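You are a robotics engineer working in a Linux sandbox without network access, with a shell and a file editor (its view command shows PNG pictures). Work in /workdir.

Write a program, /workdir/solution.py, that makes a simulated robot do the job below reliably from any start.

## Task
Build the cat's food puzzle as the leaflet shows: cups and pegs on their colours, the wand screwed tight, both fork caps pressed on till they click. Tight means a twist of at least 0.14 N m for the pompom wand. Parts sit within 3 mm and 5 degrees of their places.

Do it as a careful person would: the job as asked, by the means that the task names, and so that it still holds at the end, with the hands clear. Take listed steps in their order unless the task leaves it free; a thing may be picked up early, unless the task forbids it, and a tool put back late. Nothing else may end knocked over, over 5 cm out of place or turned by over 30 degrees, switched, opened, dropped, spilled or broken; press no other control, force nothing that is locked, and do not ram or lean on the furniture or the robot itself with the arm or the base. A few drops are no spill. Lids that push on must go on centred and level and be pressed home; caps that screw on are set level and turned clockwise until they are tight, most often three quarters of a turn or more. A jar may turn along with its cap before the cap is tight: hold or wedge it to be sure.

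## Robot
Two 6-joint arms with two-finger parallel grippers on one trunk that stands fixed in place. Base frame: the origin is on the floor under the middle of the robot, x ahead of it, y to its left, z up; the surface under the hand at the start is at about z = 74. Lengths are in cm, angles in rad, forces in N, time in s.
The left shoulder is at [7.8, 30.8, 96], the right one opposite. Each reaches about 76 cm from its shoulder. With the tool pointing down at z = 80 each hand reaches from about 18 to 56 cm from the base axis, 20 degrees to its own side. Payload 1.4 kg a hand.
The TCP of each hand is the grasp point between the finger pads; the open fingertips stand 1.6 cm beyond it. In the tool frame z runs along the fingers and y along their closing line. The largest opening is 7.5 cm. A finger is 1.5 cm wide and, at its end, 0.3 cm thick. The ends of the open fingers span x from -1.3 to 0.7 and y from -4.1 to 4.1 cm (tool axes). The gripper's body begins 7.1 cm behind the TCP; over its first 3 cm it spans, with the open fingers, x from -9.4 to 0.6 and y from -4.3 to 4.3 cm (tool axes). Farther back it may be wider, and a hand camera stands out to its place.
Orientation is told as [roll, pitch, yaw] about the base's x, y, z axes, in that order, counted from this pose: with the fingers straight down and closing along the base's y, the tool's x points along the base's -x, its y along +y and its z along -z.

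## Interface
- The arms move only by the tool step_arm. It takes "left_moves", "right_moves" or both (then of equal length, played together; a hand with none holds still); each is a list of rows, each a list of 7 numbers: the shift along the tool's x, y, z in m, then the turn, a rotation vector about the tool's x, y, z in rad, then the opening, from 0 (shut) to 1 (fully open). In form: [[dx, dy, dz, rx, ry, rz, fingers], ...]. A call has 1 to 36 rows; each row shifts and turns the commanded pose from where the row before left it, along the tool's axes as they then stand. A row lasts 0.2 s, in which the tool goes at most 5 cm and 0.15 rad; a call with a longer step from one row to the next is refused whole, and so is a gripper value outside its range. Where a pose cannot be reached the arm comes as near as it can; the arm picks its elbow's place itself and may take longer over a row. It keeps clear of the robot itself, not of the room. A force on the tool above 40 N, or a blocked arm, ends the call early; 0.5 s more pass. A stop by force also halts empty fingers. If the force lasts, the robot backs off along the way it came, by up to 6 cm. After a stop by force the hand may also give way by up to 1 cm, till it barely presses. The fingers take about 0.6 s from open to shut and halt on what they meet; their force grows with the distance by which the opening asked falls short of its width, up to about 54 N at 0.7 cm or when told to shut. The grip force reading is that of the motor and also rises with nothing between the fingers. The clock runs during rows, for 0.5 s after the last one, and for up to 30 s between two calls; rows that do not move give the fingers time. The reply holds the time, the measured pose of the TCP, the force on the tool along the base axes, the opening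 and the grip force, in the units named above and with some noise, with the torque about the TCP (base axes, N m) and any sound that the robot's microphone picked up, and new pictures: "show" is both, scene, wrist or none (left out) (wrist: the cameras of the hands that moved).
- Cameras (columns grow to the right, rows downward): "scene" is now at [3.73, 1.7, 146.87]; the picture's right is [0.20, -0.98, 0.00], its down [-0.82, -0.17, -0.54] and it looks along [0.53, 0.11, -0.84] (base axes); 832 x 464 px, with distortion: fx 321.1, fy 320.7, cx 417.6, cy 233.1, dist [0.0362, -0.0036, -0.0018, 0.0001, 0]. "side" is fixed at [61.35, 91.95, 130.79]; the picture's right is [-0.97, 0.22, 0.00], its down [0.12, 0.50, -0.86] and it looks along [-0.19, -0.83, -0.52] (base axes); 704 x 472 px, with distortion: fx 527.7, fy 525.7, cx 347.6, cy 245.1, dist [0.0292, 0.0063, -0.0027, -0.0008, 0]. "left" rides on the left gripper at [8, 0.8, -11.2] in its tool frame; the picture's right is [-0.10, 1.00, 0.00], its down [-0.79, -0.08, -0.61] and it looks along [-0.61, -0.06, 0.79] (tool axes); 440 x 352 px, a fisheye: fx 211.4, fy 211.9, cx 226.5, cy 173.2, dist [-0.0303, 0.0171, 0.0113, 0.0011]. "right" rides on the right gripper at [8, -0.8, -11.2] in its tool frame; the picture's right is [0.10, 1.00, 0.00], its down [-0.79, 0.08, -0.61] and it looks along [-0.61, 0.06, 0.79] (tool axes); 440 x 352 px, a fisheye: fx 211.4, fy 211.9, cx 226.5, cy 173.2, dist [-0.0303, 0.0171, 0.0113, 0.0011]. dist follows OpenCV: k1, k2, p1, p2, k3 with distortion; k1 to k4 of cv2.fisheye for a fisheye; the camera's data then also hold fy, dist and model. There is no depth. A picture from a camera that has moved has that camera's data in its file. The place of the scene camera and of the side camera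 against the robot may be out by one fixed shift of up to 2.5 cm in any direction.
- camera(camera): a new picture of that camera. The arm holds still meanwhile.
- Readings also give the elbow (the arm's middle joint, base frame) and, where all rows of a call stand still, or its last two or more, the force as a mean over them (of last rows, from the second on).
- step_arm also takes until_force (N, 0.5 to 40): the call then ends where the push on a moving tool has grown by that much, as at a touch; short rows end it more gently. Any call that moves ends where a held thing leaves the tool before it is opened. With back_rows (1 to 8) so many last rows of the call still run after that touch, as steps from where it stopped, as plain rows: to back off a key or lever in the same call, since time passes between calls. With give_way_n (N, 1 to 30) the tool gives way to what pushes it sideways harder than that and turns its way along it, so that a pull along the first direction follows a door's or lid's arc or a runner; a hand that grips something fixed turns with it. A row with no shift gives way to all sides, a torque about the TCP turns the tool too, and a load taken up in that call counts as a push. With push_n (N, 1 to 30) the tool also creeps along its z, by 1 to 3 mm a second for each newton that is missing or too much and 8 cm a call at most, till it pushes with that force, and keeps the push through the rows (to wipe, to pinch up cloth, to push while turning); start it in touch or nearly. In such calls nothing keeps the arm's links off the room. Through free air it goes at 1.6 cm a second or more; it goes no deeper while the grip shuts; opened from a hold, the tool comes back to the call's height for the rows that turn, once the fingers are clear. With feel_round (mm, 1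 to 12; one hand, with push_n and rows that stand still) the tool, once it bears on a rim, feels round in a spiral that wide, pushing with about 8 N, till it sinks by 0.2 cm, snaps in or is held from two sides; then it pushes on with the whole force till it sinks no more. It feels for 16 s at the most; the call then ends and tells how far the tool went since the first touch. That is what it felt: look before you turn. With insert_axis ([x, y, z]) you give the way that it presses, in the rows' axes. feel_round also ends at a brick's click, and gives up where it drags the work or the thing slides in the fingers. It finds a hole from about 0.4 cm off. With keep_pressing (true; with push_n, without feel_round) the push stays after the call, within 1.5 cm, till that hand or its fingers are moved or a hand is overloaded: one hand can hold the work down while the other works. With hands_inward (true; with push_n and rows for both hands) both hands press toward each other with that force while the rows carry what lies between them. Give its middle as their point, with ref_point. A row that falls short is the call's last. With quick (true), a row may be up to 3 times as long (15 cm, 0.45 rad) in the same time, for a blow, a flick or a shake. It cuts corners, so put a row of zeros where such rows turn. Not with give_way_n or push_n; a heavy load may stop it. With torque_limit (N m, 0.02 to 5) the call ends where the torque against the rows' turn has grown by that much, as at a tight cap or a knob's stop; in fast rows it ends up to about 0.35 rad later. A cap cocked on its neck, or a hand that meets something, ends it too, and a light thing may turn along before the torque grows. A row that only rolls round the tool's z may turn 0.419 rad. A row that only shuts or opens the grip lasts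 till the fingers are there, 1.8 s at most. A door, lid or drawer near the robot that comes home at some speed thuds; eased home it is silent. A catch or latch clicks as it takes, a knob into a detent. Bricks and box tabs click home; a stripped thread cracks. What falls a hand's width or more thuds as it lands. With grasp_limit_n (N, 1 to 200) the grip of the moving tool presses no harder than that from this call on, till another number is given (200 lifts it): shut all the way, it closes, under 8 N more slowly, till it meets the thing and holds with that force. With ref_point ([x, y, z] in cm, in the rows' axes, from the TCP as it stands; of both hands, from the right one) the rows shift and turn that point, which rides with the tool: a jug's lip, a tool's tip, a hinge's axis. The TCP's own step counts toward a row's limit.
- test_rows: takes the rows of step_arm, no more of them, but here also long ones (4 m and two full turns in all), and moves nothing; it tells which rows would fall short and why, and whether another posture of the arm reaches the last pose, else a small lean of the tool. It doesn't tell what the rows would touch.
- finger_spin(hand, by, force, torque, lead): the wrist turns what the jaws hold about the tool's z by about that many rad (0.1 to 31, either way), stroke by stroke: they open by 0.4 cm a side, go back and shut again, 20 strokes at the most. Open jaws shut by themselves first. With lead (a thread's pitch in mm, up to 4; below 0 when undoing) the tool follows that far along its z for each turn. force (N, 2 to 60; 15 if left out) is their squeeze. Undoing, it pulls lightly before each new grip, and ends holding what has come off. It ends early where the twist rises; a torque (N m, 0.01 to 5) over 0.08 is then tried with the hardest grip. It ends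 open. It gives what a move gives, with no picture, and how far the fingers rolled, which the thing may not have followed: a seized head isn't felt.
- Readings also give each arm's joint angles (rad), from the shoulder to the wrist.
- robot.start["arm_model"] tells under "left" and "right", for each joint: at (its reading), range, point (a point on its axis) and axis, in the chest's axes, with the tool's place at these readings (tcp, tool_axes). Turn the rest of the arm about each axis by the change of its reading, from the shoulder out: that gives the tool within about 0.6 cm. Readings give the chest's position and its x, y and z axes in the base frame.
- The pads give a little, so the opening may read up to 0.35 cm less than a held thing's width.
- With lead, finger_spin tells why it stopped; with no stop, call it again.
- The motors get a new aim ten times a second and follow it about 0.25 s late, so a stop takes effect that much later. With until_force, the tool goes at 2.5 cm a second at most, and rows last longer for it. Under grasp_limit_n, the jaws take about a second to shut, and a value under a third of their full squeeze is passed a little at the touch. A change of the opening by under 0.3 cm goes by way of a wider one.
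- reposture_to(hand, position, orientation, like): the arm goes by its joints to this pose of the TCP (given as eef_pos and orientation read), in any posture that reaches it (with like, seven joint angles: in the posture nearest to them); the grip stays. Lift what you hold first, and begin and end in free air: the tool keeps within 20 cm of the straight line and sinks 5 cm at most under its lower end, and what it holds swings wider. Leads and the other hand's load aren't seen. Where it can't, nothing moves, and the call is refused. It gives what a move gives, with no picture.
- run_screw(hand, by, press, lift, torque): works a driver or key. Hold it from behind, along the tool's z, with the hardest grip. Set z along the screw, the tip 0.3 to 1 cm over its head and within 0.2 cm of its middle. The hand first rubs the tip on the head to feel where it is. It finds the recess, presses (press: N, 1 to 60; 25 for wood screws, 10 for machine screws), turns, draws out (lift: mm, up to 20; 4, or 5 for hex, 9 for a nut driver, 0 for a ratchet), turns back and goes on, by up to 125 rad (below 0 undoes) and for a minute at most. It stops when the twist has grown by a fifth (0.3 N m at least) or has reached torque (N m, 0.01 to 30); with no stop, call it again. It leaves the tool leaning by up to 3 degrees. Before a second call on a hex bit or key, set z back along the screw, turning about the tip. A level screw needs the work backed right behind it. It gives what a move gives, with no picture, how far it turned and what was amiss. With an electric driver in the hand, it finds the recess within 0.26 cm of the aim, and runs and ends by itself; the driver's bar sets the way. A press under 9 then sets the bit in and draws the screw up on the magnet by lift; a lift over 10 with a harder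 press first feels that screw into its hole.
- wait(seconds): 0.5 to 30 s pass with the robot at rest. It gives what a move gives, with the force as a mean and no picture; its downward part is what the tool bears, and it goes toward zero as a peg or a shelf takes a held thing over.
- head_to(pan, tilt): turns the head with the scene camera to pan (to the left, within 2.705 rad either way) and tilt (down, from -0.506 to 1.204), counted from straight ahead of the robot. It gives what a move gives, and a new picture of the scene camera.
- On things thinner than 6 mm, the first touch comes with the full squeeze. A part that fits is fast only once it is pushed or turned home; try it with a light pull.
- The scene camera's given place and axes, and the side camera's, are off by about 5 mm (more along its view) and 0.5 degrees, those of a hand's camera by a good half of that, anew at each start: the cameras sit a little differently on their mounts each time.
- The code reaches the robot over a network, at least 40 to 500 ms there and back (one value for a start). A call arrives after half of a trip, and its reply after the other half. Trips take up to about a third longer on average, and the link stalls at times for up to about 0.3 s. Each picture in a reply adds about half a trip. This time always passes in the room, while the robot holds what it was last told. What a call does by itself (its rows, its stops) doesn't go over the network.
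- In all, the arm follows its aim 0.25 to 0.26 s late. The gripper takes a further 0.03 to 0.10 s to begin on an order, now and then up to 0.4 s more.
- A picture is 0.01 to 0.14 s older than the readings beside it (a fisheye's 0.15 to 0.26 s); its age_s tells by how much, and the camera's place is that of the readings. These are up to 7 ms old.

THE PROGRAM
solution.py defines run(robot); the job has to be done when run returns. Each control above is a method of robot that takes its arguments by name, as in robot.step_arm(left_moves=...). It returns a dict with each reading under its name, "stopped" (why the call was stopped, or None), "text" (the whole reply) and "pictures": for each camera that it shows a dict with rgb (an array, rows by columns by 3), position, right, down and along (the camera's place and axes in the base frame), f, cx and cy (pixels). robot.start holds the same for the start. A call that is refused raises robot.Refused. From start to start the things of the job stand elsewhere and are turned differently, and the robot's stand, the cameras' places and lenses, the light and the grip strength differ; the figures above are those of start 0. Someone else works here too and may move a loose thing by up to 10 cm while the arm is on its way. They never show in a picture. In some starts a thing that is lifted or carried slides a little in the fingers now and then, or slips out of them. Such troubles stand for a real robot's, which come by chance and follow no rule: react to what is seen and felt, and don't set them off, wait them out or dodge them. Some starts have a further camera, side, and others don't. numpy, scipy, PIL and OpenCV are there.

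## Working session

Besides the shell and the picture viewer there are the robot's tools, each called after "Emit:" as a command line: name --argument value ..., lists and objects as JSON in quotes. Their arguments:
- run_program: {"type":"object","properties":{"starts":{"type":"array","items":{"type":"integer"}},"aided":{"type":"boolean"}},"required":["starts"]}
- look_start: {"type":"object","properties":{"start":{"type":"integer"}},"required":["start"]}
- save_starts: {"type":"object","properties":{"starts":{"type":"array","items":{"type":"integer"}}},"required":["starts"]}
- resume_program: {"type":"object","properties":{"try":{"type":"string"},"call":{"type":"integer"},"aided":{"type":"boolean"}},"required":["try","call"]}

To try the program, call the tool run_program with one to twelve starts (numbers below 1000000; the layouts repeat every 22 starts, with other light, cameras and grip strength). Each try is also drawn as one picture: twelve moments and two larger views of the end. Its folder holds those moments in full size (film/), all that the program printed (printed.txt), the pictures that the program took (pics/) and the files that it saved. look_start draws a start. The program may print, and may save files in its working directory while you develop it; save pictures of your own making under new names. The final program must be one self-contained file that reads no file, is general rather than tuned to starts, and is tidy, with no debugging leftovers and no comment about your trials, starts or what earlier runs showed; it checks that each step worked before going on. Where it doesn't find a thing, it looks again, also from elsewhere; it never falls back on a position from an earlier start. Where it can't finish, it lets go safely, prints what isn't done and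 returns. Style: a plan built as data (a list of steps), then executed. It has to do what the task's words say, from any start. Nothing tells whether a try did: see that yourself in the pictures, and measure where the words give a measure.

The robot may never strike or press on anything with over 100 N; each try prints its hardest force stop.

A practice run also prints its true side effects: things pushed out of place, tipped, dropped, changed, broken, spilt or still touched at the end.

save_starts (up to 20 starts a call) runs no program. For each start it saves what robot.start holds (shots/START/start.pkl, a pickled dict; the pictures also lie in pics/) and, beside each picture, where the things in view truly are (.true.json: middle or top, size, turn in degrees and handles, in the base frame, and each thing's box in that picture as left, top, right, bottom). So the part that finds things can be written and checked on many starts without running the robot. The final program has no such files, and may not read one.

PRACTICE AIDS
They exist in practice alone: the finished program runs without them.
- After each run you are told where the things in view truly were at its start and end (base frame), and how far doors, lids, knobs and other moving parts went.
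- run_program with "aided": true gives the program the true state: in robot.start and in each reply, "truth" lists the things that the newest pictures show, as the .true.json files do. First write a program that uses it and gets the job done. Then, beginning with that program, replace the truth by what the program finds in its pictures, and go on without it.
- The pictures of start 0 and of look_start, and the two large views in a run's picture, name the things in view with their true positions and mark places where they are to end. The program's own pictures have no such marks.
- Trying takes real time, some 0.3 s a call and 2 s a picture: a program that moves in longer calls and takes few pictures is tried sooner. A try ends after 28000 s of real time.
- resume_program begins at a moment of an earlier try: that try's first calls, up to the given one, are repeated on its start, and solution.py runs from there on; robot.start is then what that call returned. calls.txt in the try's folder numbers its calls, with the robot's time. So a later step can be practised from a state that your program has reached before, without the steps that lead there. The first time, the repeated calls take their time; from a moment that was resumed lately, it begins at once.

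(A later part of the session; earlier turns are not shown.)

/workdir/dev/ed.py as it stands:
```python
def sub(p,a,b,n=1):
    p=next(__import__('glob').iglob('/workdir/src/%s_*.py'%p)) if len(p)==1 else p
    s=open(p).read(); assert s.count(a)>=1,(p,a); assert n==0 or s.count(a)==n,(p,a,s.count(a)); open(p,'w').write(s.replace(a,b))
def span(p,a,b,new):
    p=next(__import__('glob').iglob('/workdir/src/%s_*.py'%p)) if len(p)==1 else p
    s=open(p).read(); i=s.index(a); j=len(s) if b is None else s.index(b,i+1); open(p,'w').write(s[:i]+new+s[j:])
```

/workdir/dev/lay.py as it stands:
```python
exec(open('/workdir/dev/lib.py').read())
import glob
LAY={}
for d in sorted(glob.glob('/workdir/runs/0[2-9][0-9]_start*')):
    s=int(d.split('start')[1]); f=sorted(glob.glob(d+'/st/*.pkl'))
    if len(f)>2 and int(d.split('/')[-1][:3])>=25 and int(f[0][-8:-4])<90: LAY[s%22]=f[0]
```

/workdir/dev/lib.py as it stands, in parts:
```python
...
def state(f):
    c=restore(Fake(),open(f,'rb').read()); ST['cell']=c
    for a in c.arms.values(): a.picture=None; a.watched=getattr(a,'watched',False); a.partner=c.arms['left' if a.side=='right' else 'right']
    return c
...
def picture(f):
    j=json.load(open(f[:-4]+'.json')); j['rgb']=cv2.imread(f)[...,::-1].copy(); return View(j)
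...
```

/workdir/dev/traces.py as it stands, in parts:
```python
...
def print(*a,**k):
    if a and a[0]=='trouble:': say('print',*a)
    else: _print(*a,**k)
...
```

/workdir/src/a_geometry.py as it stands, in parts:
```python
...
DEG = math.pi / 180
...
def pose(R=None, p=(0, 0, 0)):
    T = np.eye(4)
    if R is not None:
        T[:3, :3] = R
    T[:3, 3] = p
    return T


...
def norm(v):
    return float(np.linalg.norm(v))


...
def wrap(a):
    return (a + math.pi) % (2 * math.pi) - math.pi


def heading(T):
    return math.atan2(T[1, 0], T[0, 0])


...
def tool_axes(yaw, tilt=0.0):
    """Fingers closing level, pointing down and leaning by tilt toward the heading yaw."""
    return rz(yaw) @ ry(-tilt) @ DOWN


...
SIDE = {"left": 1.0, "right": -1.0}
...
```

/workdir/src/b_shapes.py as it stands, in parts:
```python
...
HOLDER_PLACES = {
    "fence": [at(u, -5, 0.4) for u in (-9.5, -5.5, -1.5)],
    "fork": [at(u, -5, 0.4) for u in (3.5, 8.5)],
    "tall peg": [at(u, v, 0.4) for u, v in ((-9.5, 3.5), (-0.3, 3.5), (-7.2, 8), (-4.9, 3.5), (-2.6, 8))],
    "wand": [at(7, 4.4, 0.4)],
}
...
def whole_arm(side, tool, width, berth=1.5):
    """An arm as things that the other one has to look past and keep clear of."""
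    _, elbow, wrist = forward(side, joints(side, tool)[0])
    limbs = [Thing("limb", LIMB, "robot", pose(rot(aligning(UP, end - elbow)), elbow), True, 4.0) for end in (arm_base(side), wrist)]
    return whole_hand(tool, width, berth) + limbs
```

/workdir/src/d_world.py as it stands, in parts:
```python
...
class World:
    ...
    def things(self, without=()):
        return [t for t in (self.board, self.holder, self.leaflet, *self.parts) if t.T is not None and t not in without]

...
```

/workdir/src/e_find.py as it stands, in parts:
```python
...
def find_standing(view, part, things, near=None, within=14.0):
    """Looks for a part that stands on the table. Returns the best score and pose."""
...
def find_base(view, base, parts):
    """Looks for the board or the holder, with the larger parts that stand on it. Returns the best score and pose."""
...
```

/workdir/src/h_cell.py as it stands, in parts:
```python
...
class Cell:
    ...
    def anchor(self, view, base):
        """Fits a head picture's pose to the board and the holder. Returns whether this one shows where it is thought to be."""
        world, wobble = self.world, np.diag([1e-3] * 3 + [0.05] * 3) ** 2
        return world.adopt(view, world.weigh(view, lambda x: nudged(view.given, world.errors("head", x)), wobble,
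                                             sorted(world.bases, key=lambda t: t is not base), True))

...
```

```bash
cd /workdir && cat src/h_*.py src/j_*.py
```

```text
# ----------------------------------------------------------------------------- looking round

KIT = ([("wand", "fork")] + [("fork", "fork")] * 2 + [("fence", "teal")] * 3 + [("tall peg", "orange")] * 3 + [("drum", "purple")]
       + [("cup", colour) for colour in CUP_WELLS] + [("lid", "white")] * 3 + [("cap", "black")] * 2 + [("short peg", "green")] * 2)
HEAD_POSES = [(0.15, 0.95), (0.5, 0.85), (-0.25, 0.85)]
SURE = 0.5


def still_there(world, views, part):
    """Whether pictures show a part in its place. One of wood hardly shows against the board."""
    if support(views, part, world.things())[1] < 15:
        return True
    score, T = best_pose(views, part, world.things(), [part.T], np.diag([0.03] * 3 + [0.12] * 3), 300)
    return score > (0.15 if part.colour == "fork" else 0.3)


class Cell:
    """The robot with its two arms and what it knows of the table."""

    def __init__(self, robot):
        self.robot, self.world = robot, World()
        self.arms = {side: Arm(robot, self.world, side) for side in SIDE}
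        self.arms["left"].partner, self.arms["right"].partner = self.arms["right"], self.arms["left"]
        self.shunned = []
        for kind, colour in KIT:
            part = Thing(kind, SHAPES[kind], colour)
            if kind in HOLDER_PLACES:
                part.carrier, part.local = self.world.holder, HOLDER_PLACES[kind][sum(p.kind == kind for p in self.world.parts)]
            self.world.parts.append(part)

    def loaded_arm(self):
        return next((arm for arm in self.arms.values() if arm.held is not None), None)

    def park(self):
        for arm in sorted(self.arms.values(), key=lambda arm: abs(arm.tool()[1, 3])):
            arm.park()

    def anchor(self, view, base):
        """Fits a head picture's pose to the board and the holder. Returns whether this one shows where it is thought to be."""
        world, wobble = self.world, np.diag([1e-3] * 3 + [0.05] * 3) ** 2
        return world.adopt(view, world.weigh(view, lambda x: nudged(view.given, world.errors("head", x)), wobble,
                                             sorted(world.bases, key=lambda t: t is not base), True))

    def head_view(self, pan, tilt):
        """A head picture with its pose. A base that doesn't show in its place is looked for anew."""
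        world, view = self.world, View(self.robot.head_to(pan=pan, tilt=tilt)["pictures"]["scene"])
        view.hands = [t for arm in self.arms.values() for t in arm.body()]
        for base in (world.board, world.holder):
            if base.T is None or not self.anchor(view, base):
                score, T = find_base(view, base, world.parts)
                if score > 0.3:
                    world.loosen(base, 1.5, 0.05, T)
                    self.anchor(view, base)
        return view

    def survey(self):
        """Finds everything on the table, and learns the errors of arms and cameras."""
        world = self.world
        for arm in self.arms.values():
            arm.move(*arm.way_up(arm.target(), 98)[1:], opening=OPEN, still=1)
        self.park()
        for pan, tilt in HEAD_POSES:
            view = self.head_view(pan, tilt)
            if len(world.bases) == 2:
                break
        else:
            raise Trouble("the board or the holder is not to be seen")
        world.leaflet.T = find_leaflet(view, world.leaflet, world.things())[1]
        for arm in self.arms.values():
            self.calibrate(arm)
        view = self.head_view(*HEAD_POSES[0])
        world.leaflet.T = find_leaflet(view, world.leaflet, world.things())[1]
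        self.find_missing(view, KINDS)

    def calibrate(self, arm):
        """Looks at the board from several postures, high above everything."""
        s, base, middle = SIDE[arm.side], arm_base(arm.side), self.world.board.middle
        ahead = math.atan2(*(middle - base)[1::-1])
        own = np.array([36, 38 * s, 0])
        for tilt, yaw, back in ((20, ahead - 0.7 * s, 14), (0, ahead, 14), (40, ahead, 9), (20, ahead + 0.7 * s, 14),
                                (15, math.atan2(*(middle - own)[1::-1]), norm((middle - own)[:2]))):
            T = pose(tool_axes(yaw, tilt * DEG), (middle[0] - back * math.cos(yaw), middle[1] - back * math.sin(yaw), 94))
            for _ in range(30):
                if arm.room(T) < 2:
                    T = shifted(T, unit(((30, 30 * s, 0) - T[:3, 3]) * (1, 1, 0)))
            arm.travel(T, look=True)
            arm.look_at_fingers()
            arm.look(self.world.board, search=True)
        arm.park()

    def close_view(self, point, base=None, along=UP):
        """A picture of a place from near by, best along a direction, taken by a free hand; nothing if none can see it."""
        options = [(*option, arm) for arm in self.arms.values() if arm.held is None
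                   for option in itertools.islice(arm.viewpoints([np.asarray(point, float)], along, arm.partner.body() if arm.partner.held else ()), 1)]
        if options:
            _, T, arm = min(options, key=lambda entry: entry[0])
            arm.partner.park()
            arm.travel(T, opening=WATCHING, look=True)
            return arm.look(base, search=True)

    def find_missing(self, view, wanted):
        """Looks for the parts whose place isn't known: in a head picture, then from near by, and for the wanted kinds all over the table."""
        world, unsure = self.world, []
        for part in [p for p in world.parts if p.T is None]:
            score, T = (0.0, None) if part in world.last_seen else find_standing(view, part, world.things())
            part.put(T if score > 0.2 else None)
            unsure += [part] * (score < SURE)
        for part in unsure:
            if part.T is not None:
                world.lose(part, part.T)
            if part.kind in wanted or part in world.last_seen and world.last_seen[part].vague:
                self.search(part, view, part.kind in wanted)

    def search(self, part, view, everywhere):
        """Examines what looks like a lost part: in a head picture, round its last place, and then all over the table."""
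        world, tried, best = self.world, [], (0.3, None)
        last = world.last_seen[part].middle if part in world.last_seen else None
        spots = [np.array([x, y]) for x in (28, 46, 64) for y in (-44, -24, -4, 16, 36, 56) if everywhere]
        spots.sort(key=lambda p: norm(p - ((50, 0) if last is None else last[:2])))
        views = (self.close_view((*spot[:2], TABLE + 2)) for spot in ([] if last is None else [last]) + spots)
        for view in itertools.chain([view], filter(None, views)):
            for strength, point in sightings(view, part, world.things(), last)[:2]:
                if strength > 0.07 and best[0] < SURE and all(norm(point - p) > 3.5 for p in tried):
                    tried.append(point)
                    best = max(best, self.examine(part, point), key=lambda entry: entry[0])
            if best[0] >= SURE or len(tried) > 7:
                break
        part.put(best[1])
        if part in world.last_seen:
            world.last_seen[part].vague = False

    def examine(self, part, point):
        """Looks at a place from above and from the side for a part in any pose. Returns the best score and pose."""
        views, points, along = [], [], UP
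        for within in (6.0, 4.0):
            view = self.close_view(point, along=along)
            seen = [] if view is None else sightings(view, part, self.world.things(), point, within + part.shape.radius / 2)
            if not seen or seen[0][0] < 0.04:
                break
            point, along = seen[0][1], unit(np.cross(UP, point - view.eye))
            views.append(view)
            points.append(point)
        return find_fallen(views, points, part, self.world.things()) if views else (0.0, None)

    def review(self, wanted=()):
        """Parks the arms and looks whether the loose parts are still in their places."""
        world = self.world
        self.park()
        view = self.head_view(*HEAD_POSES[0])
        for part in world.parts:
            if part.T is not None and part.carrier is None and all(part is not arm.held for arm in self.arms.values()):
                if len(outline(view, part, world.things()).points) > 12:
                    if best_pose([view], part, world.things(), [part.T], level_freedom(0.5, 0.03), 200)[0] < 0.2:
                        world.lose(part, part.T)
        self.find_missing(view, wanted)

    def inspect(self):
        """Looks at the board from all round. A part that doesn't show in its place is examined, and looked for if it has left it."""
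        world, board = self.world, self.world.board
        corners = [(-9, -6), (-8, 5), (9, 6), (10, -5)]
        views = [self.close_view(apply(board.T, (u, v, BOARD_TOP + 3)), board, unit(board.T[:3, :3] @ (u, 2 * v, 16))) for u, v in corners]
        for part in [p for p in world.parts if p.fitted and p.kind in FEET]:
            near = sorted(filter(None, views), key=lambda view: -len(outline(view, part, world.things()).points))[:2]
            if not still_there(world, near, part):
                closer = [self.close_view(part.middle, board, along) for along in (UP, board.T[:3, 0], board.T[:3, 1])]
                if not still_there(world, list(filter(None, closer)), part):
                    world.lose(part, part.T)


# ----------------------------------------------------------------------------- the plan


@dataclass(eq=False)
class Place:
    """Where a part belongs on the board, how deep it goes in there, and the ways it may come in."""
    kind: str
    local: np.ndarray
    depth: float
    ways: tuple = ((),)
    colour: str = None

    def seats(self, board):
        return [Seat(self.local, board, self.depth, via=way) for way in self.ways]

    def takes(self, part):
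        return part.kind == self.kind and self.colour in (None, part.colour)


@dataclass
class Step:
    """One step of the leaflet, with the skill that fastens its parts and the steps that it builds on."""
    name: str
    fasten: object
    places: list
    needs: tuple = ()


PLAN = [
    Step("wand", screw_on, [Place("wand", at(*STUD, BOARD_TOP), 0.7, [WAND_WAY])]),
    Step("forks", press_in, [Place("fork", at(*p, SUNK), 1.2) for p in FORK_SLOTS[::-1]]),
    Step("drum", press_in, [Place("drum", at(*np.mean(FORK_SLOTS, 0), SUNK + 5.95), 1.9)], ("forks",)),
    Step("caps", clip_on, [Place("cap", at(*p, SUNK + 7.4 - CAP_SINKS), CAP_SINKS, [hook.poses(CAP_SINKS) for hook in cap_hooks(outward)])
                           for p, outward in zip(FORK_SLOTS, (-1, 1))], ("drum",)),
    Step("pegs", press_in, [Place(kind, at(*p, SUNK), 1.2)
                            for kind, colour in (("short peg", "green"), ("tall peg", "orange")) for p in PEG_HOLES[colour]]),
    Step("fences", press_in, [Place("fence", at(*p, SUNK), 1.2) for p in FENCE_SLOTS]),
    Step("cups", press_in, [Place("cup", at(*p, SUNK), 1.2, colour=colour) for colour, p in CUP_WELLS.items()]),
    Step("lids", press_in, [Place("lid", at(*p, SUNK + 2.3), 0.7) for p in CUP_WELLS.values()], ("cups",)),
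]


def open_places(world, step):
    return [place for place in step.places if all(part.fitted is not place for part in world.parts)]


def bring_board_near(cell):
    """Draws the empty board to where the arms can work on it, if it doesn't lie there."""
    world = cell.world
    jobs = [(place.kind, place.seats(world.board)) for step in PLAN for place in step.places
            if place.kind in ("wand", "fork", "drum", "cap", "fence")]
    for _ in range(3):
        drag = best_drag(world, jobs)
        if drag is None:
            break
        try:
            drag_board(cell, *drag)
        except Trouble as trouble:
            recover(cell, trouble)


def cramped_first(world, places):
    """The places in the order to fill them: first those that would be hard to get at once the others are filled."""
    def cramp(place):
        others = [Thing(p.kind, SHAPES[p.kind], "wood", world.board.T @ p.local) for p in places if p is not place]
        grasps, things = GRASPS[place.kind], [t for t in world.obstacles() if t.carrier is not None or t not in world.parts] + others
        return min(Choice(world, side, place.kind, seat, grasps, things).best([g.cost for g in grasps])[0]
                   for side in SIDE for seat in place.seats(world.board))

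    return sorted(places, key=lambda place: -max(2.0, cramp(place))) if len(places) > 1 else places


def next_carry(cell, places):
    """Chooses a place, a part for it and the first leg of its way there."""
    world, options = cell.world, [(np.inf, None, None, None)]
    planners = ((3.0, functools.partial(route, carries=(1,))), (6.5, route), (11.0, route_by_hand_over))
    for place in cramped_first(world, places):
        pairs = [(part, seat) for part in world.parts if place.takes(part) and not part.fitted and part.T is not None
                 for seat in place.seats(world.board) if is_free(world, seat, part)]
        for enough, planner in planners:
            for part, seat in pairs:
                cost, legs = planner(world, part, seat, cell.shunned)
                if legs:
                    options.append((cost, place, part, legs[0]))
            if min(cost for cost, *_ in options) < enough:
                return min(options, key=lambda entry: entry[0])[1:]
    return min(options, key=lambda entry: entry[0])[1:]


def destination(world, arm, seats):
    """The best of the seats for the part as it sits in the fingers, and the part's turn in it; nothing if none will do."""
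    part, grasp, options = arm.held, Grasp(inv(arm.grip), arm.width, LET_GO), [(np.inf, None)]
    for seat in seats:
        choice = Choice(world, arm.side, part.kind, seat, [grasp], world.obstacles(without=[part]))
        cost, _, s = choice.best()
        options.append((cost + seat.cost, (seat, inv(seat.T) @ choice.variants[s])))
    return min(options, key=lambda entry: entry[0])[1]


def put_down(world, arm, seats):
    """Brings the held part to the best of the seats. In a place of the plan, it is fastened."""
    part, (seat, turn) = arm.held, destination(world, arm, seats)
    place, skill = next(((place, step.fasten) for step in PLAN for place in step.places
                         if place.takes(part) and np.array_equal(place.local, seat.local)), (None, press_in if seat.depth else set_down))
    skill(arm, seat, turn)
    let_go(world, arm, seat, turn)
    part.fitted = place


def recover(cell, trouble, wanted=()):
    """Draws the hands back and takes stock."""
    print("trouble:", trouble)
    if not isinstance(trouble, Changed):
        try:
            for arm in cell.arms.values():
                if clearance(arm.balls(arm.tool()), arm.obstacles()) < 1.0:
                    arm.rise(4)
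            if not cell.loaded_arm():
                cell.review(wanted)
        except Trouble as more:
            print("trouble:", more)


def empty_hands(cell, wanted):
    """Puts down whatever a hand still holds, at last just anyhow."""
    for attempt in range(6):
        world, arm = cell.world, cell.loaded_arm()
        if arm is None:
            break
        try:
            seats = [seat for seat in resting_places(world, arm.held) if attempt < 2 or not seat.depth]
            if attempt < 4 and destination(world, arm, seats):
                put_down(world, arm, seats)
            else:
                shed(world, arm)
            cell.review(wanted)
        except Trouble as trouble:
            recover(cell, trouble, wanted)


def carry(cell, part, leg, seats):
    """Picks a part up and brings it to one of the seats, minding how it slides in the fingers on the way."""
    world, arm, handed = cell.world, cell.arms[leg.side], leg.handed
    pick(cell, part, leg)
    for _ in range(5):
        with contextlib.suppress(Changed):
            if not handed and not destination(world, arm, seats):
                spares = resting_places(world, part)
                handed = not destination(world, arm, spares)
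                seats = spares
            if handed:
                seats, arm, handed = [hand_over(world, arm, seats)], arm.partner, False
            else:
                return put_down(world, arm, seats)


def carry_out(cell, step):
    """Brings the step's parts to their places, one carry after the other."""
    world, mishaps, wanted = cell.world, 0, {place.kind for place in step.places}
    for _ in range(4 + 5 * len(step.places)):
        empty_hands(cell, wanted)
        places = open_places(world, step)
        if not places or mishaps > 7 or cell.loaded_arm():
            break
        place, part, leg = next_carry(cell, places)
        try:
            if leg is None:
                mishaps += 3
                raise Trouble(f"no way to get at a part for the {step.name}")
            carry(cell, part, leg, place.seats(world.board) if leg.seat.local is place.local else [leg.seat])
            if part.fitted:
                mishaps, cell.shunned = 0, []
        except Trouble as trouble:
            mishaps += 1
            if cell.loaded_arm():
                cell.shunned.append((leg.side, leg.grasp))
            recover(cell, trouble, wanted)
    empty_hands(cell, wanted)


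def build(cell):
    """Takes the steps in their order, looks the work over, and makes good what is amiss."""
    for _ in range(2):
        for step in PLAN:
            if not any(open_places(cell.world, other) for other in PLAN if other.name in step.needs):
                carry_out(cell, step)
        with contextlib.suppress(Trouble):
            cell.inspect()
        if all(part.fitted for part in cell.world.parts):
            break
        cell.shunned = []
        recover(cell, Trouble("not every part is in its place"), KINDS)


def run(robot):
    cell = Cell(robot)
    try:
        cell.survey()
        bring_board_near(cell)
        build(cell)
        cell.park()
    except (Trouble, robot.Refused) as trouble:
        print("giving up:", trouble)
    missing = [step.name for step in PLAN if open_places(cell.world, step)]
    print("not done: " + ", ".join(missing) if missing else "the puzzle is built")
```

```bash
cd /workdir && cat src/i_*.py
```

```text
# ----------------------------------------------------------------------------- taking and putting


def headroom(part, tool):
    """How far the hand must withdraw from a grasp for the fingertips to be well above the part."""
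    return max(2.0, (apply(part.T, part.shape.corners) - tool[:3, 3]).dot(way_out(tool)).max() + 1.7) + 1.0


def spot(world, view, part):
    """Finds a part anew in a picture from just above it."""
    was, turns = part.T, part.kind not in ROUND or not upright(part.T)
    spread = level_freedom(0.7, 0.12 * turns, 0.15) if part.carrier is None else level_freedom(0.05, 0.005 * turns)
    score, T = best_pose([view], part, world.things(), [was], spread, 400, pivot=part.shape.middle)
    if score < (0.35 if part.carrier is None else 0.15):
        score, T = find_standing(view, part, world.things(), was[:3, 3]) if upright(was) else (0, None)
        if score < 0.65:
            world.lose(part, was)
            raise Trouble(f"the {part.kind} is not where it was")
        part.put(T)
        raise Changed(f"the {part.kind} lies elsewhere")
    part.put(T, part.carrier)
    moved = between(was, T)
    if norm(moved[3:]) > 1.0 or norm(moved[:3]) > 12 * DEG:
        raise Changed(f"the {part.kind} lies a little otherwise")


def gripped(tool, T, across):
    """The pose that a part takes as the fingers shut on it: its direction across comes into their line, its middle between them."""
    tcp, closing, d = tool[:3, 3], tool[:3, 1], T[:3, :3] @ across
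    pivot = tcp - d * ((tcp - T[:3, 3]) @ d)
    return shifted(turned(T, aligning(d, closing), pivot), closing * ((tcp - pivot) @ closing))


def reach_in(arm, T, back):
    """Brings the open fingers round something, starting so far back."""
    arm.move(nudged(arm.target(), between(arm.where(), shifted(T, back))), pace=2.0)
    arm.settle(shifted(T, back), 0.15)
    if arm.move(nudged(arm.target(), between(arm.where(), T)), pace=0.6, until_force=11):
        arm.move(shifted(arm.target(), back), pace=1.0)
        raise Trouble("the fingers met something on their way")
    arm.settle(T, 0.12)


def shut_on(arm, part, grasp, turn):
    """Shuts the fingers on a part; returns whether they hold it as they should."""
    arm.move(opening=0, still=1, grasp_limit_n=SQUEEZE.get(part.kind, FULL_SQUEEZE))
    if not max(0.3, grasp.width - 0.85) < arm.width < grasp.width + 0.5:
        arm.move(opening=grasp.width + grasp.play, still=2)
        return False
    tool = arm.where()
    arm.held, arm.watched, arm.grip = part, False, inv(tool) @ gripped(tool, part.T @ turn, grasp.across) @ inv(turn)
    arm.show_load()
    return True


def pick(cell, part, leg):
    world, arm, grasp = cell.world, cell.arms[leg.side], leg.grasp
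    G = leg.turn @ grasp.G
    cell.shunned.append((arm.side, grasp))
    back = headroom(part, part.T @ G) * way_out(part.T @ G)
    above = shifted(part.T @ G, back)
    above = arm.way_up(above, above[2, 3] + part.middle[2] + 8 - apply(above, LENS)[2])[-1]
    arm.travel(above, opening=grasp.width + grasp.play, look=True)
    views = [arm.look(part.carrier, search=True)]
    spot(world, views[0], part)
    reach_in(arm, part.T @ G, back)
    views.append(arm.look())
    loose = 1.0 if part.carrier is None else 0.25
    fit(views, part, world.things(), level_freedom(0.25, 0.002 if part.kind in ROUND and upright(part.T) else 0.03, 0.12) * loose)
    part.put(part.T, part.carrier)
    arm.settle(part.T @ G, 0.2)
    if not shut_on(arm, part, grasp, leg.turn):
        arm.move(shifted(arm.target(), back), pace=1.0)
        world.lose(part, part.T)
        raise Trouble(f"the fingers did not shut on the {part.kind}")
    if arm.rise(3.2, pace=0.7):
        raise Trouble(f"the {part.kind} did not come free")
    cell.shunned.pop()


def hand_over(world, giver, seats):
    """Passes the held part to the other hand, which can bring it to one of the seats. Returns that seat."""
    part, taker = giver.held, giver.partner
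    meeting = best_meeting(world, part, giver.side, [(0.0, Grasp(inv(giver.grip), giver.width, LET_GO))], seats)[2]
    if meeting is None:
        raise Trouble(f"the {part.kind} can't be handed over")
    G, planned, grasp = meeting.turn @ meeting.grasp.G, giver.grip, meeting.grasp
    giver.travel(meeting.T @ inv(planned))
    taker.travel(meeting.T @ G @ at(0, 0, -6), opening=grasp.width + grasp.play + 0.6, look=True)
    giver.watched = True
    giver.look_at_load(giver.both_views(None))
    giver.watched = False
    slide = between(planned, giver.grip)
    if norm(slide[3:]) > 0.8 or norm(slide[:3]) > 12 * DEG:
        raise Changed(f"the {part.kind} slid in the fingers")
    reach_in(taker, part.T @ G @ at(0, 0, -3), -2 * (part.T @ G)[:3, 2])
    fit([taker.look()], part, world.things(), np.diag([0.01] * 3 + [0.15] * 3))
    reach_in(taker, part.T @ G, -3 * (part.T @ G)[:3, 2])
    if not shut_on(taker, part, grasp, meeting.turn):
        taker.move(taker.target() @ at(0, 0, -6), pace=1.0)
        raise Trouble(f"the other hand did not get hold of the {part.kind}")
    giver.held = None
    giver.move(opening=giver.width + 1.3, still=2)
    giver.move(giver.target() @ at(0, 0, -5), pace=1.0)
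    giver.park()
    return meeting.seat


def hover(arm, seat, entry):
    """Brings the held part to where it enters its seat, by sight. The grip is first measured higher up, clear of the seat's edges."""
    planned = arm.grip
    arm.travel(raised(entry(), 2.5) @ inv(planned))
    if seat.depth or arm.held.kind in SLENDER:
        arm.ask_to_watch(entry())
    for search, within in ((True, 0.15), (False, 0.06))[:2 if seat.depth else 1]:
        arm.look_at_load(arm.both_views(seat.carrier, search))
        slide = between(planned, arm.grip)
        if norm(slide[3:]) > 0.7 or norm(slide[:3]) > 6 * DEG:
            raise Changed(f"the {arm.held.kind} slid in the fingers")
        if arm.settle(entry(), within) > 0.55:
            raise Trouble(f"the {arm.held.kind} can't be brought over its place")


def off_seat(arm, seat, turn):
    """By new pictures: how high over its seat the held part is, how far aside, and by what angle it leans."""
    arm.look_at_load(arm.both_views(seat.carrier))
    miss = between(seat.T @ turn, arm.load())
    return miss[5], norm(miss[3:5]), norm(miss[:2])


def let_go(world, arm, seat, turn):
    """Opens the fingers, withdraws them and looks whether the part has stayed."""
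    part = arm.held
    arm.ease()
    arm.move(opening=arm.width + LET_GO + 0.1, still=2)
    T = seat.T @ turn
    if seat.carrier is None:
        T = shifted(T, (arm.load() - T)[:3, 3] * (1, 1, 0))
    arm.held = None
    part.put(T, seat.carrier)
    out = headroom(part, arm.where()) * way_out(arm.where())
    if out[2] < 0.98 * norm(out):
        arm.move(shifted(arm.target(), out / 2), pace=1.0)
    arm.rise(out[2], look=True)
    if not still_there(world, arm.both_views(seat.carrier), part):
        world.lose(part, T)
        raise Trouble(f"the {part.kind} did not stay in its place")


def press_home(arm, home, force):
    """Presses the held part straight down, wherever it stands and turned like home, until it sinks no more."""
    for _ in range(5):
        was = arm.load()
        T = pose(home[:3, :3], was[:3, 3] - 0.3 * UP)
        arm.bear((T, -force * UP, T[:3, 3]))
        if (was - arm.load())[2, 3] < 0.15 and arm.force[2] > 0.5 * force:
            break


def shed(world, arm):
    """Lets go of the held part just above the table, however it sits in the fingers."""
    part, options = arm.held, []
    for (spot_, _), tilt in itertools.product(free_spots(world, part), (0, 20, 40)):
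        T = pose(tool_axes(math.atan2(*(spot_ - arm_base(arm.side)[:2])[::-1]), tilt * DEG), (*spot_, 90))
        T = raised(T, 0.2 - clearance(arm.balls(T), [], 99))
        if arm.room(T) > 1 and clearance(arm.balls(T, spread=2), arm.obstacles(), floor=0) > 1.5:
            options.append((abs(spot_[1]) + tilt, T))
    if not options:
        raise Trouble(f"there is nowhere to put the {part.kind}")
    arm.travel(min(options, key=lambda entry: entry[0])[1], pace=2.0)
    arm.held = None
    arm.move(opening=arm.width + 2, still=3)
    arm.rise(9)
    world.lose(part, part.T)


def set_down(arm, seat, turn):
    """Puts the held part on the table."""
    hover(arm, seat, lambda: seat.entry(turn))
    press_home(arm, seat.T @ turn, 2.0)


def sink_straight(arm, seat, turn, proud):
    """Lowers the held part gently into its seat, keeping it over the middle; returns whether it has gone in."""
    hover(arm, seat, lambda: seat.entry(turn))
    home, free = seat.T @ turn, arm.lag()[2]
    for _ in range(7):
        miss = between(arm.load(), home)
        if -miss[5] < max(seat.depth - 0.4, proud + 0.15):
            return True
        if arm.lag()[2] < free - 0.4:
            break
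        arm.move(nudged(arm.target() @ arm.grip, np.r_[0.5 * miss[:3], 0.5 * miss[3:5], -0.25]) @ inv(arm.grip), pace=0.25)
    high, aside, lean = off_seat(arm, seat, turn)
    return high < seat.depth - 0.25 or aside < 0.07


def feel_in(arm, seat, turn):
    """Lets the held part feel round for its seat; returns whether it has gone in."""
    hover(arm, seat, lambda: seat.entry(turn))
    arm.move(still=3, push_n=8, feel_round=4, insert_axis=(-UP @ arm.target()[:3, :3]).tolist())
    arm.aim, arm.adrift = arm.told, True
    return (arm.load() - seat.T)[2, 3] < seat.depth - 0.3


def hook_in(arm, seat, turn, hook):
    """Dips a corner of the held part into its seat, draws it snug against the wall there and levels the part."""
    def stage(M, draw, down):
        return seat.T @ M @ turn, seat.T[:3, :3] @ (draw * hook.pull - down * UP), apply(seat.T @ M, hook.corner)

    def at_corner(lean, deeper):
        return hook.at(apply(inv(seat.T) @ arm.load() @ inv(turn), hook.corner) + deeper * (hook.pull - UP), lean)

    hover(arm, seat, lambda: seat.T @ hook.poses(seat.depth)[0] @ turn)
    landed = hook.at(hook.corner - hook.short + (seat.depth - 0.05) * UP)
    arm.bear(stage(landed, 0, 0), stage(raised(landed, -0.1), 0, 2.5))
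    arm.bear(stage(hook.poses(seat.depth)[1], 1.8, 2.5))
    for _ in range(3):
        was = arm.load()
        arm.bear(stage(at_corner(1, 0.1), 2.0, 2.5))
        if norm((was - arm.load())[:3, 3]) < 0.12:
            break
    arm.bear(stage(at_corner(0, 0.1), 1.5, 3.0))


def fit_hooks(arm, seat, turn, hooks):
    """Those of the hooks that arm and hand have room for, the roomiest first."""
    things, options = arm.obstacles(), []
    for hook in hooks:
        tools = [seat.T @ M @ turn @ inv(arm.grip) for M in hook.poses(seat.depth)]
        spare = min(arm.room(T) for T in tools + [raised(tools[0], 3)])
        gap = clearance(np.vstack([arm.balls(T, loaded=False) for T in tools]), things, 1.0)
        if spare > 0.1 and gap > 0.05:
            options.append((min(spare, 2) / 2 + gap, hook))
    return [hook for _, hook in sorted(options, key=lambda entry: -entry[0])]


def hooks_for(arm, seat, turn):
    """The hooks for the held part. A round one is drawn along the camera's view, in which its place is least sure."""
    kind, ahead = arm.held.kind, unit((turn @ inv(arm.grip) @ arm.camera)[:2, 2])
    if kind not in FEET:
        return []
    directions = [ahead, -ahead] if kind in ROUND else list(itertools.product((1, -1), repeat=2))
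    for lean in (1.0, 0.5, 0.0):
        hooks = fit_hooks(arm, seat, turn, [Hook.of(kind, direction, lean) for direction in directions])
        if hooks:
            return hooks
    return []


def press_in(arm, seat, turn, proud=0.0):
    """Puts the held part into its seat and presses it home, or to proud above that. If it won't go straight, it is hooked in."""
    kind = arm.held.kind
    for attempt in range(5):
        hooks = hooks_for(arm, seat, turn) if attempt > 1 and kind not in ROUND else []
        if hooks:
            hook_in(arm, seat, turn, hooks[attempt % len(hooks)])
        if hooks or (feel_in(arm, seat, turn) if attempt == 2 else sink_straight(arm, seat, turn, proud)):
            press_home(arm, seat.T @ turn, 6.0 if kind in FEET else 2.5)
            high, aside, lean = off_seat(arm, seat, turn)
            if -0.5 < high - proud < 0.25 and aside < 0.6 and lean < 7 * DEG:
                return
        arm.ease()
        arm.rise(max(1.0, (seat.entry(turn) - arm.load())[2, 3] + 0.5), pace=0.6)
    raise Trouble(f"the {kind} does not go into its place")


# ----------------------------------------------------------------------------- the wand

TIGHT = 0.2
POMPOM = 11.5
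NUT_RESTS = 0.3
WAND_WAY = (at(0, 0, 1.1), at(0, 0, 0, -25 * DEG), at(0, 0, 0, 25 * DEG))


def strokes(arm, foot, tools):
    """The longest clockwise swing round the wand that the arm has room for, given poses of the tool on the pompom."""
    things = [t for t in arm.obstacles() if t.kind != "wand"]
    swings = []
    for tool in tools:
        ends = []
        for sense in (1, -1):
            way = [turned(tool, sense * a * DEG * UP, foot) for a in range(0, 71, 5)]
            ends.append(list(itertools.takewhile(lambda T: arm.room(T) > 0.7 and clearance(arm.balls(T, False, 1.7), things) > 0.7, way)))
        swings.append(ends[0][:0:-1] + [tool] + ends[1][1:] if ends[0] or len(tools) == 1 else [])
    return max(swings, key=len)


def screw_on(arm, seat, turn):
    """Sets the wand's nut on the stud and turns it stroke by stroke until the twist is high enough."""
    press_in(arm, seat, turn, NUT_RESTS)
    wand, foot, tool = arm.held, seat.T[:3, 3], arm.where()
    arm.ease()
    arm.partner.park()
    tool = shifted(tool, (foot - apply(arm.load(), (0, 0, POMPOM))) * (1, 1, 0))
    stroke = strokes(arm, foot, [tool])
    stroke = stroke[next(i for i, T in enumerate(stroke) if T is tool):]
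    yaw = math.atan2(*(foot - arm_base(arm.side))[1::-1])
    full = strokes(arm, foot, [pose(tool_axes(yaw, t * DEG), foot + (POMPOM + 0.25) * UP) for t in (20, 30, 10, 38, 45, 52)])
    if len(full) < 5:
        full = strokes(arm, foot, [tool])
    idle = []
    for _ in range(60):
        stopped = arm.move(*stroke, still=2, torque_limit=TIGHT)
        twist = arm.torque[2] - (np.median(idle) if idle else 0.0)
        if not stopped and twist < 0.1:
            idle.append(arm.torque[2])
        elif tighten(arm, foot, arm.torque[2] - twist):
            arm.grip = inv(arm.where()) @ seat.T @ turn
            return
        arm.ease()
        arm.move(opening=4.4, still=1)
        arm.held = None
        wand.put(seat.T @ turn, seat.carrier)
        nearest = min(range(len(full)), key=lambda i: norm(between(arm.target(), full[i])[:3]))
        stroke = full
        if arm.move(*full[nearest::-1]):
            raise Trouble("the hand was stopped at the wand")
        arm.settle(full[0], 0.15)
        arm.move(opening=0, still=1, grasp_limit_n=SQUEEZE["wand"])
        if arm.width < 2.0:
            arm.move(opening=4.4, still=1)
            arm.rise(4)
            arm.world.lose(wand, wand.T)
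            raise Trouble("the wand did not stay on its stud")
        arm.held = wand
        arm.grip = inv(arm.where()) @ wand.T
    raise Trouble("the wand does not get tight")


def tighten(arm, foot, idle):
    """Turns on by small steps, at last with the hardest grip. Returns whether the twist stayed high."""
    twists = []
    for k in range(16):
        onward = turned(arm.target(), -2 * DEG * UP, foot)
        if arm.room(onward) < 0.4 or clearance(arm.balls(onward, False), arm.obstacles()) < 0.4:
            break
        arm.move(onward, still=3, grasp_limit_n=SQUEEZE["wand"] if k < 8 else FULL_SQUEEZE)
        twists.append(arm.torque[2] - idle)
        if k >= 1 and (min(twists[-2:]) > TIGHT or twists[-1] > 1.5 * TIGHT):
            return True
        if k >= 5 and max(twists[-3:]) < 0.07:
            break
    return False


# ----------------------------------------------------------------------------- the caps

CAP_SINKS = 0.8


def cap_hooks(outward):
    """A cap dips on the side away from the drum."""
    return [Hook.of("cap", (outward, end)) for end in (-1, 1)]


def clip_on(arm, seat, turn):
    """Hooks the cap over the fork, brings both upright and presses until it clicks."""
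    for attempt in range(4):
        hooks = fit_hooks(arm, seat, turn, cap_hooks(np.sign(seat.via[0][0, 3])))
        if not hooks:
            break
        arm.heard = ""
        hook_in(arm, seat, turn, hooks[attempt % len(hooks)])
        amends = np.zeros(6)
        for force in (4, 8, 12, 14, 15, 15, 17, 19):
            home = seat.T @ turn
            T = nudged(raised(home, (arm.load() - home)[2, 3] - 0.1), amends)
            arm.bear((T, -force * UP, T[:3, 3]), pace=0.7, look=force > 12)
            if force > 12:
                arm.look(seat.carrier)
            if "snap" in arm.heard or "click" in arm.heard:
                return
            miss = between(arm.load(), home)
            if force > 12 and miss[5] < -0.45:
                break
            amends += 0.7 * np.clip(miss, -np.repeat((4 * DEG, 0.5), 3), np.repeat((4 * DEG, 0.5), 3)) * (1, 1, 1, 1, 1, 0)
        arm.ease()
        arm.rise(2.5, pace=0.6)
    raise Trouble("the cap does not click on")


# ----------------------------------------------------------------------------- the board


def drag_board(cell, side, pinch, way):
    """Pinches the board's wall at a cup well and draws the board along a way, without bearing down on it."""
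    world, arm = cell.world, cell.arms[side]
    arm.travel(raised(world.board.T @ pinch, 3.5), opening=3.6, look=True)
    arm.look(world.board, search=True)
    reach_in(arm, world.board.T @ pinch, 3.5 * UP)
    arm.move(opening=0, still=1, grasp_limit_n=FULL_SQUEEZE)
    tools, done, pull, lift = [T @ pinch for T in way], 0, 7.0, 5.0
    for _ in range(24):
        here = arm.where()[:3, 3]
        done = min(range(len(tools)), key=lambda i: norm(tools[i][:3, 3] - here))
        left = (tools[-1][:3, 3] - here) * (1, 1, 0)
        if norm(left) < 0.5 or pull > 22 or not 1.3 < arm.width < 2.4:
            break
        step = left * min(1.0, 1.5 / norm(left))
        T = pose(tools[min(done + 1, len(tools) - 1)][:3, :3], np.r_[(here + step)[:2], tools[0][2, 3]])
        if arm.move(arm.aim_to_push(T, pull * unit(left) + lift * UP, T[:3, 3]), pace=0.7):
            break
        lift += 0.7 * (arm.force[2] + 1.0)
        pull += 2.0 * np.clip(0.8 - (arm.where()[:3, 3] - here) @ step / (step @ step), -0.5, 1)
    arm.ease()
    arm.move(opening=3.6, still=2)
    world.loosen(world.board, 0.7, 0.08, shifted(way[done], (arm.where() - tools[done])[:3, 3] * (1, 1, 0)))
    arm.rise(5)
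    cell.close_view(world.board.middle, world.board)
```

```bash
cd /workdir && ls runs | tail -30 | tr '\n' ' '; ls runs/028_start21 runs/028_start21/pics | head -40
```

```text
020_start9 021_start9 022_start9 023_start9 024_start9 025_start0 025_start1 025_start12 025_start3 025_start5 025_start6 025_start8 025_start9 026_start11 026_start13 026_start15 026_start16 026_start17 026_start18 026_start19 026_start20 026_start21 026_start24 026_start26 026_start29 027_start0 028_start1 028_start17 028_start21 029_start1 runs/028_start21:
calls.txt
film
film.png
lk
o
pics
printed.txt
say.txt
solution.py
st

runs/028_start21/pics:
000_left.json
000_left.png
000_right.json
000_right.png
000_scene.json
000_scene.png
000_side.json
000_side.png
006_scene.json
006_scene.png
007_left.json
007_left.png
009_left.json
009_left.png
010_left.json
010_left.png
012_left.json
012_left.png
013_left.json
013_left.png
019_right.json
019_right.png
020_right.json
020_right.png
022_right.json
022_right.png
023_right.json
```

```bash
cd /workdir && cat > /tmp/s1.py <<'EOF'
exec(open('/workdir/dev/lay.py').read())
import sys
part=int(sys.argv[1])
for L in sorted(LAY)[part::2]:
    f=LAY[L]; d=f.split('/st/')[0]; n=int(f[-8:-4])
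    try: c=state(f)
    except Exception as e: print(L,'state',e); continue
    w=c.world
    pics=[p for p in sorted(glob.glob(d+'/pics/*_scene.png')) if int(p.split('/')[-1].split('_')[0])<=n]
    t0=time.process_time()
    v=picture(pics[1]); v.hands=[t for a in c.arms.values() for t in whole_arm(a.side,a.parking,7.5)]
    out=[]
    for b in (w.board,w.holder):
        for p in w.parts:
            if p.kind in HOLDER_PLACES: p.carrier=w.holder
        s,T=find_base(v,b,w.parts); out.append('%s %.2f %.1f'%(b.kind[0],s,norm((T-b.T)[:3,3])+abs(wrap(heading(T)-heading(b.T)))*10))
    v=picture(pics[-1]); v.hands=[t for a in c.arms.values() for t in whole_arm(a.side,a.parking,7.5)]
    c.anchor(v,w.board)
    loose=[p for p in w.parts if p.kind not in HOLDER_PLACES]
    old=[(p.kind,p.T) for p in loose if p.T is not None]
    for p in loose: p.T=None
    for p in loose:
        s,T=find_standing(v,p,w.things()); p.T=T if s>0.2 else None
        e=min([norm((T-U)[:3,3]) for k,U in old if k==p.kind] or [99]) if T is not None else 99
        out.append('%s%s %.2f%s'%(p.kind[0],p.kind[-1],s,' !%.1f'%e if e>0.4 else ''))
    print(L,d[-12:],'cpu %.0f'%(time.process_time()-t0),' | '.join(out),flush=True)
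EOF
(python3 /tmp/s1.py 0 > /tmp/s1a 2>&1 & python3 /tmp/s1.py 1 > /tmp/s1b 2>&1; wait); cat /tmp/s1a /tmp/s1b
```

```text
Traceback (most recent call last):
  File "/tmp/s1.py", line 11, in <module>
    v=picture(pics[1]); v.hands=[t for a in c.arms.values() for t in whole_arm(a.side,a.parking,7.5)]
                                                                                      ^^^^^^^^^
AttributeError: 'Arm' object has no attribute 'parking'
1 s/028_start1 cpu 13 b 0.86 1.1 | h 0.80 1.2 | dm 0.57 | cp 0.88 | cp 0.80 | cp 0.81 | ld 0.89 | ld 0.82 | ld 0.89 | cp 0.89 | cp 0.88 | sg 0.85 | sg 0.72
Traceback (most recent call last):
  File "/tmp/s1.py", line 11, in <module>
    v=picture(pics[1]); v.hands=[t for a in c.arms.values() for t in whole_arm(a.side,a.parking,7.5)]
                                                                                      ^^^^^^^^^
AttributeError: 'Arm' object has no attribute 'parking'
```

```bash
cd /workdir && python3 - <<'EOF'
import sys; sys.path.insert(0,'/workdir/dev')
from ed import *
sub('/workdir/dev/lib.py',"a.watched=getattr(a,'watched',False);","a.watched=getattr(a,'watched',False); a.parking=pose(tool_axes(45*DEG*SIDE[a.side]),(22,50*SIDE[a.side],99));")
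EOF
(python3 /tmp/s1.py 0 > /tmp/s1a 2>&1 & python3 /tmp/s1.py 1 > /tmp/s1b 2>&1; wait); cat /tmp/s1a /tmp/s1b
```

```text
0 s/025_start0 cpu 12 b 0.83 1.9 | h 0.82 2.2 | dm 0.79 | cp 0.86 | cp 0.81 | cp 0.81 | ld 0.87 | ld 0.83 | ld 0.83 | cp 0.86 | cp 0.90 | sg 0.80 !5.7 | sg 0.77 !1.1
2 /026_start24 cpu 14 b 0.84 0.9 | h 0.87 0.8 | dm 0.69 | cp 0.83 | cp 0.81 | cp 0.84 | ld 0.80 | ld 0.80 | ld 0.81 | cp 0.89 | cp 0.64 !4.8 | sg 0.74 | sg 0.77 !1.1
4 /026_start26 cpu 13 b 0.86 0.7 | h 0.82 1.1 | dm 0.75 | cp 0.81 | cp 0.84 | cp 0.83 | ld 0.85 | ld 0.82 | ld 0.85 | cp 0.88 | cp 0.87 | sg 0.76 !1.1 | sg 0.52 !33.4
6 s/025_start6 cpu 11 b 0.82 1.4 | h 0.86 1.5 | dm 0.83 | cp 0.86 | cp 0.80 | cp 0.30 | ld 0.78 | ld 0.82 | ld 0.84 | cp 0.89 | cp 0.90 | sg 0.78 | sg 0.68 !0.9
8 s/025_start8 cpu 11 b 0.87 1.2 | h 0.85 1.4 | dm 0.86 | cp 0.84 | cp 0.79 | cp 0.82 | ld 0.86 | ld 0.78 | ld 0.83 | cp 0.87 | cp 0.87 | sg 0.74 !5.9 | sg 0.66
11 /026_start11 cpu 11 b 0.79 3.5 | h 0.83 3.7 | dm 0.84 | cp 0.88 | cp 0.74 | cp 0.85 | ld 0.79 | ld 0.83 | ld 0.80 | cp 0.89 | cp 0.88 | sg 0.73 !5.1 | sg 0.36 !5.0
13 /026_start13 cpu 12 b 0.82 0.3 | h 0.82 0.7 | dm 0.77 | cp 0.80 | cp 0.78 | cp 0.76 | ld 0.85 | ld 0.85 | ld 0.81 | cp 0.88 | cp 0.88 | sg 0.67 !5.2 | sg 0.79 !0.9
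16 /026_start16 cpu 12 b 0.89 2.3 | h 0.79 2.2 | dm 0.78 !0.5 | cp 0.80 | cp 0.78 | cp 0.88 !0.5 | ld 0.82 | ld 0.87 | ld 0.81 !0.4 | cp 0.89 !0.7 | cp 0.89 !0.6 | sg 0.75 !0.5 | sg 0.54 !23.9
18 /026_start18 cpu 12 b 0.86 3.4 | h 0.82 4.0 | dm 0.85 | cp 0.82 | cp 0.79 | cp 0.77 | ld 0.88 | ld 0.82 | ld 0.81 | cp 0.89 | cp 0.88 | sg 0.79 !4.8 | sg 0.73 !5.2
20 /026_start20 cpu 13 b 0.87 1.3 | h 0.84 1.2 | dm 0.72 !0.6 | cp 0.82 | cp 0.80 !0.5 | cp 0.79 | ld 0.89 | ld 0.85 !0.4 | ld 0.78 | cp 0.91 | cp 0.90 | sg 0.80 !0.6 | sg 0.78 !0.9
1 s/028_start1 cpu 13 b 0.86 1.1 | h 0.80 1.2 | dm 0.57 | cp 0.88 | cp 0.80 | cp 0.81 | ld 0.89 | ld 0.82 | ld 0.89 | cp 0.89 | cp 0.88 | sg 0.85 | sg 0.72
3 s/025_start3 cpu 13 b 0.88 0.7 | h 0.84 0.4 | dm 0.85 | cp 0.85 | cp 0.80 | cp 0.79 | ld 0.88 | ld 0.86 | ld 0.83 | cp 0.91 | cp 0.91 | sg 0.80 !1.1 | sg 0.50 !13.3
5 s/025_start5 cpu 13 b 0.85 0.3 | h 0.84 0.5 | dm 0.82 | cp 0.84 | cp 0.75 | cp 0.79 | ld 0.86 | ld 0.86 | ld 0.55 | cp 0.91 | cp 0.89 | sg 0.72 !0.7 | sg 0.75 !5.9
7 /026_start29 cpu 11 b 0.81 1.7 | h 0.83 1.7 | dm 0.80 | cp 0.86 | cp 0.80 | cp 0.88 | ld 0.85 | ld 0.73 | ld 0.81 | cp 0.88 | cp 0.87 | sg 0.83 | sg 0.80 !5.0
9 s/025_start9 cpu 12 b 0.87 2.6 | h 0.82 2.4 | dm 0.64 | cp 0.83 | cp 0.76 | cp 0.81 | ld 0.82 | ld 0.78 | ld 0.81 !0.5 | cp 0.90 | cp 0.88 | sg 0.84 | sg 0.47 !4.2
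12 /025_start12 cpu 14 b 0.84 1.5 | h 0.82 1.1 | dm 0.46 !0.5 | cp 0.77 | cp 0.82 | cp 0.79 | ld 0.83 | ld 0.84 | ld 0.83 | cp 0.89 | cp 0.85 | sg 0.76 !0.9 | sg 0.77
15 /026_start15 cpu 12 b 0.86 1.3 | h 0.83 1.4 | dm 0.78 | cp 0.80 | cp 0.75 | cp 0.80 | ld 0.79 | ld 0.77 | ld 0.81 | cp 0.89 | cp 0.90 | sg 0.75 !0.9 | sg 0.79 !5.1
17 /028_start17 cpu 12 b 0.87 0.7 | h 0.80 0.7 | dm 0.81 | cp 0.82 | cp 0.81 | cp 0.77 | ld 0.80 | ld 0.80 | ld 0.84 | cp 0.89 | cp 0.87 | sg 0.67 | sg 0.81
19 /026_start19 cpu 14 b 0.81 1.0 | h 0.83 1.4 | dm 0.83 | cp 0.83 | cp 0.77 | cp 0.83 | ld 0.80 | ld 0.84 | ld 0.45 !29.0 | cp 0.90 | cp 0.86 | sg 0.72 !4.9 | sg 0.57 !18.5
21 /028_start21 cpu 11 b 0.77 2.0 | h 0.85 125.4 | dm 0.85 | cp 0.84 | cp 0.77 | cp 0.87 | ld 0.86 | ld 0.84 | ld 0.83 | cp 0.89 | cp 0.89 | sg 0.84 | sg 0.76
```

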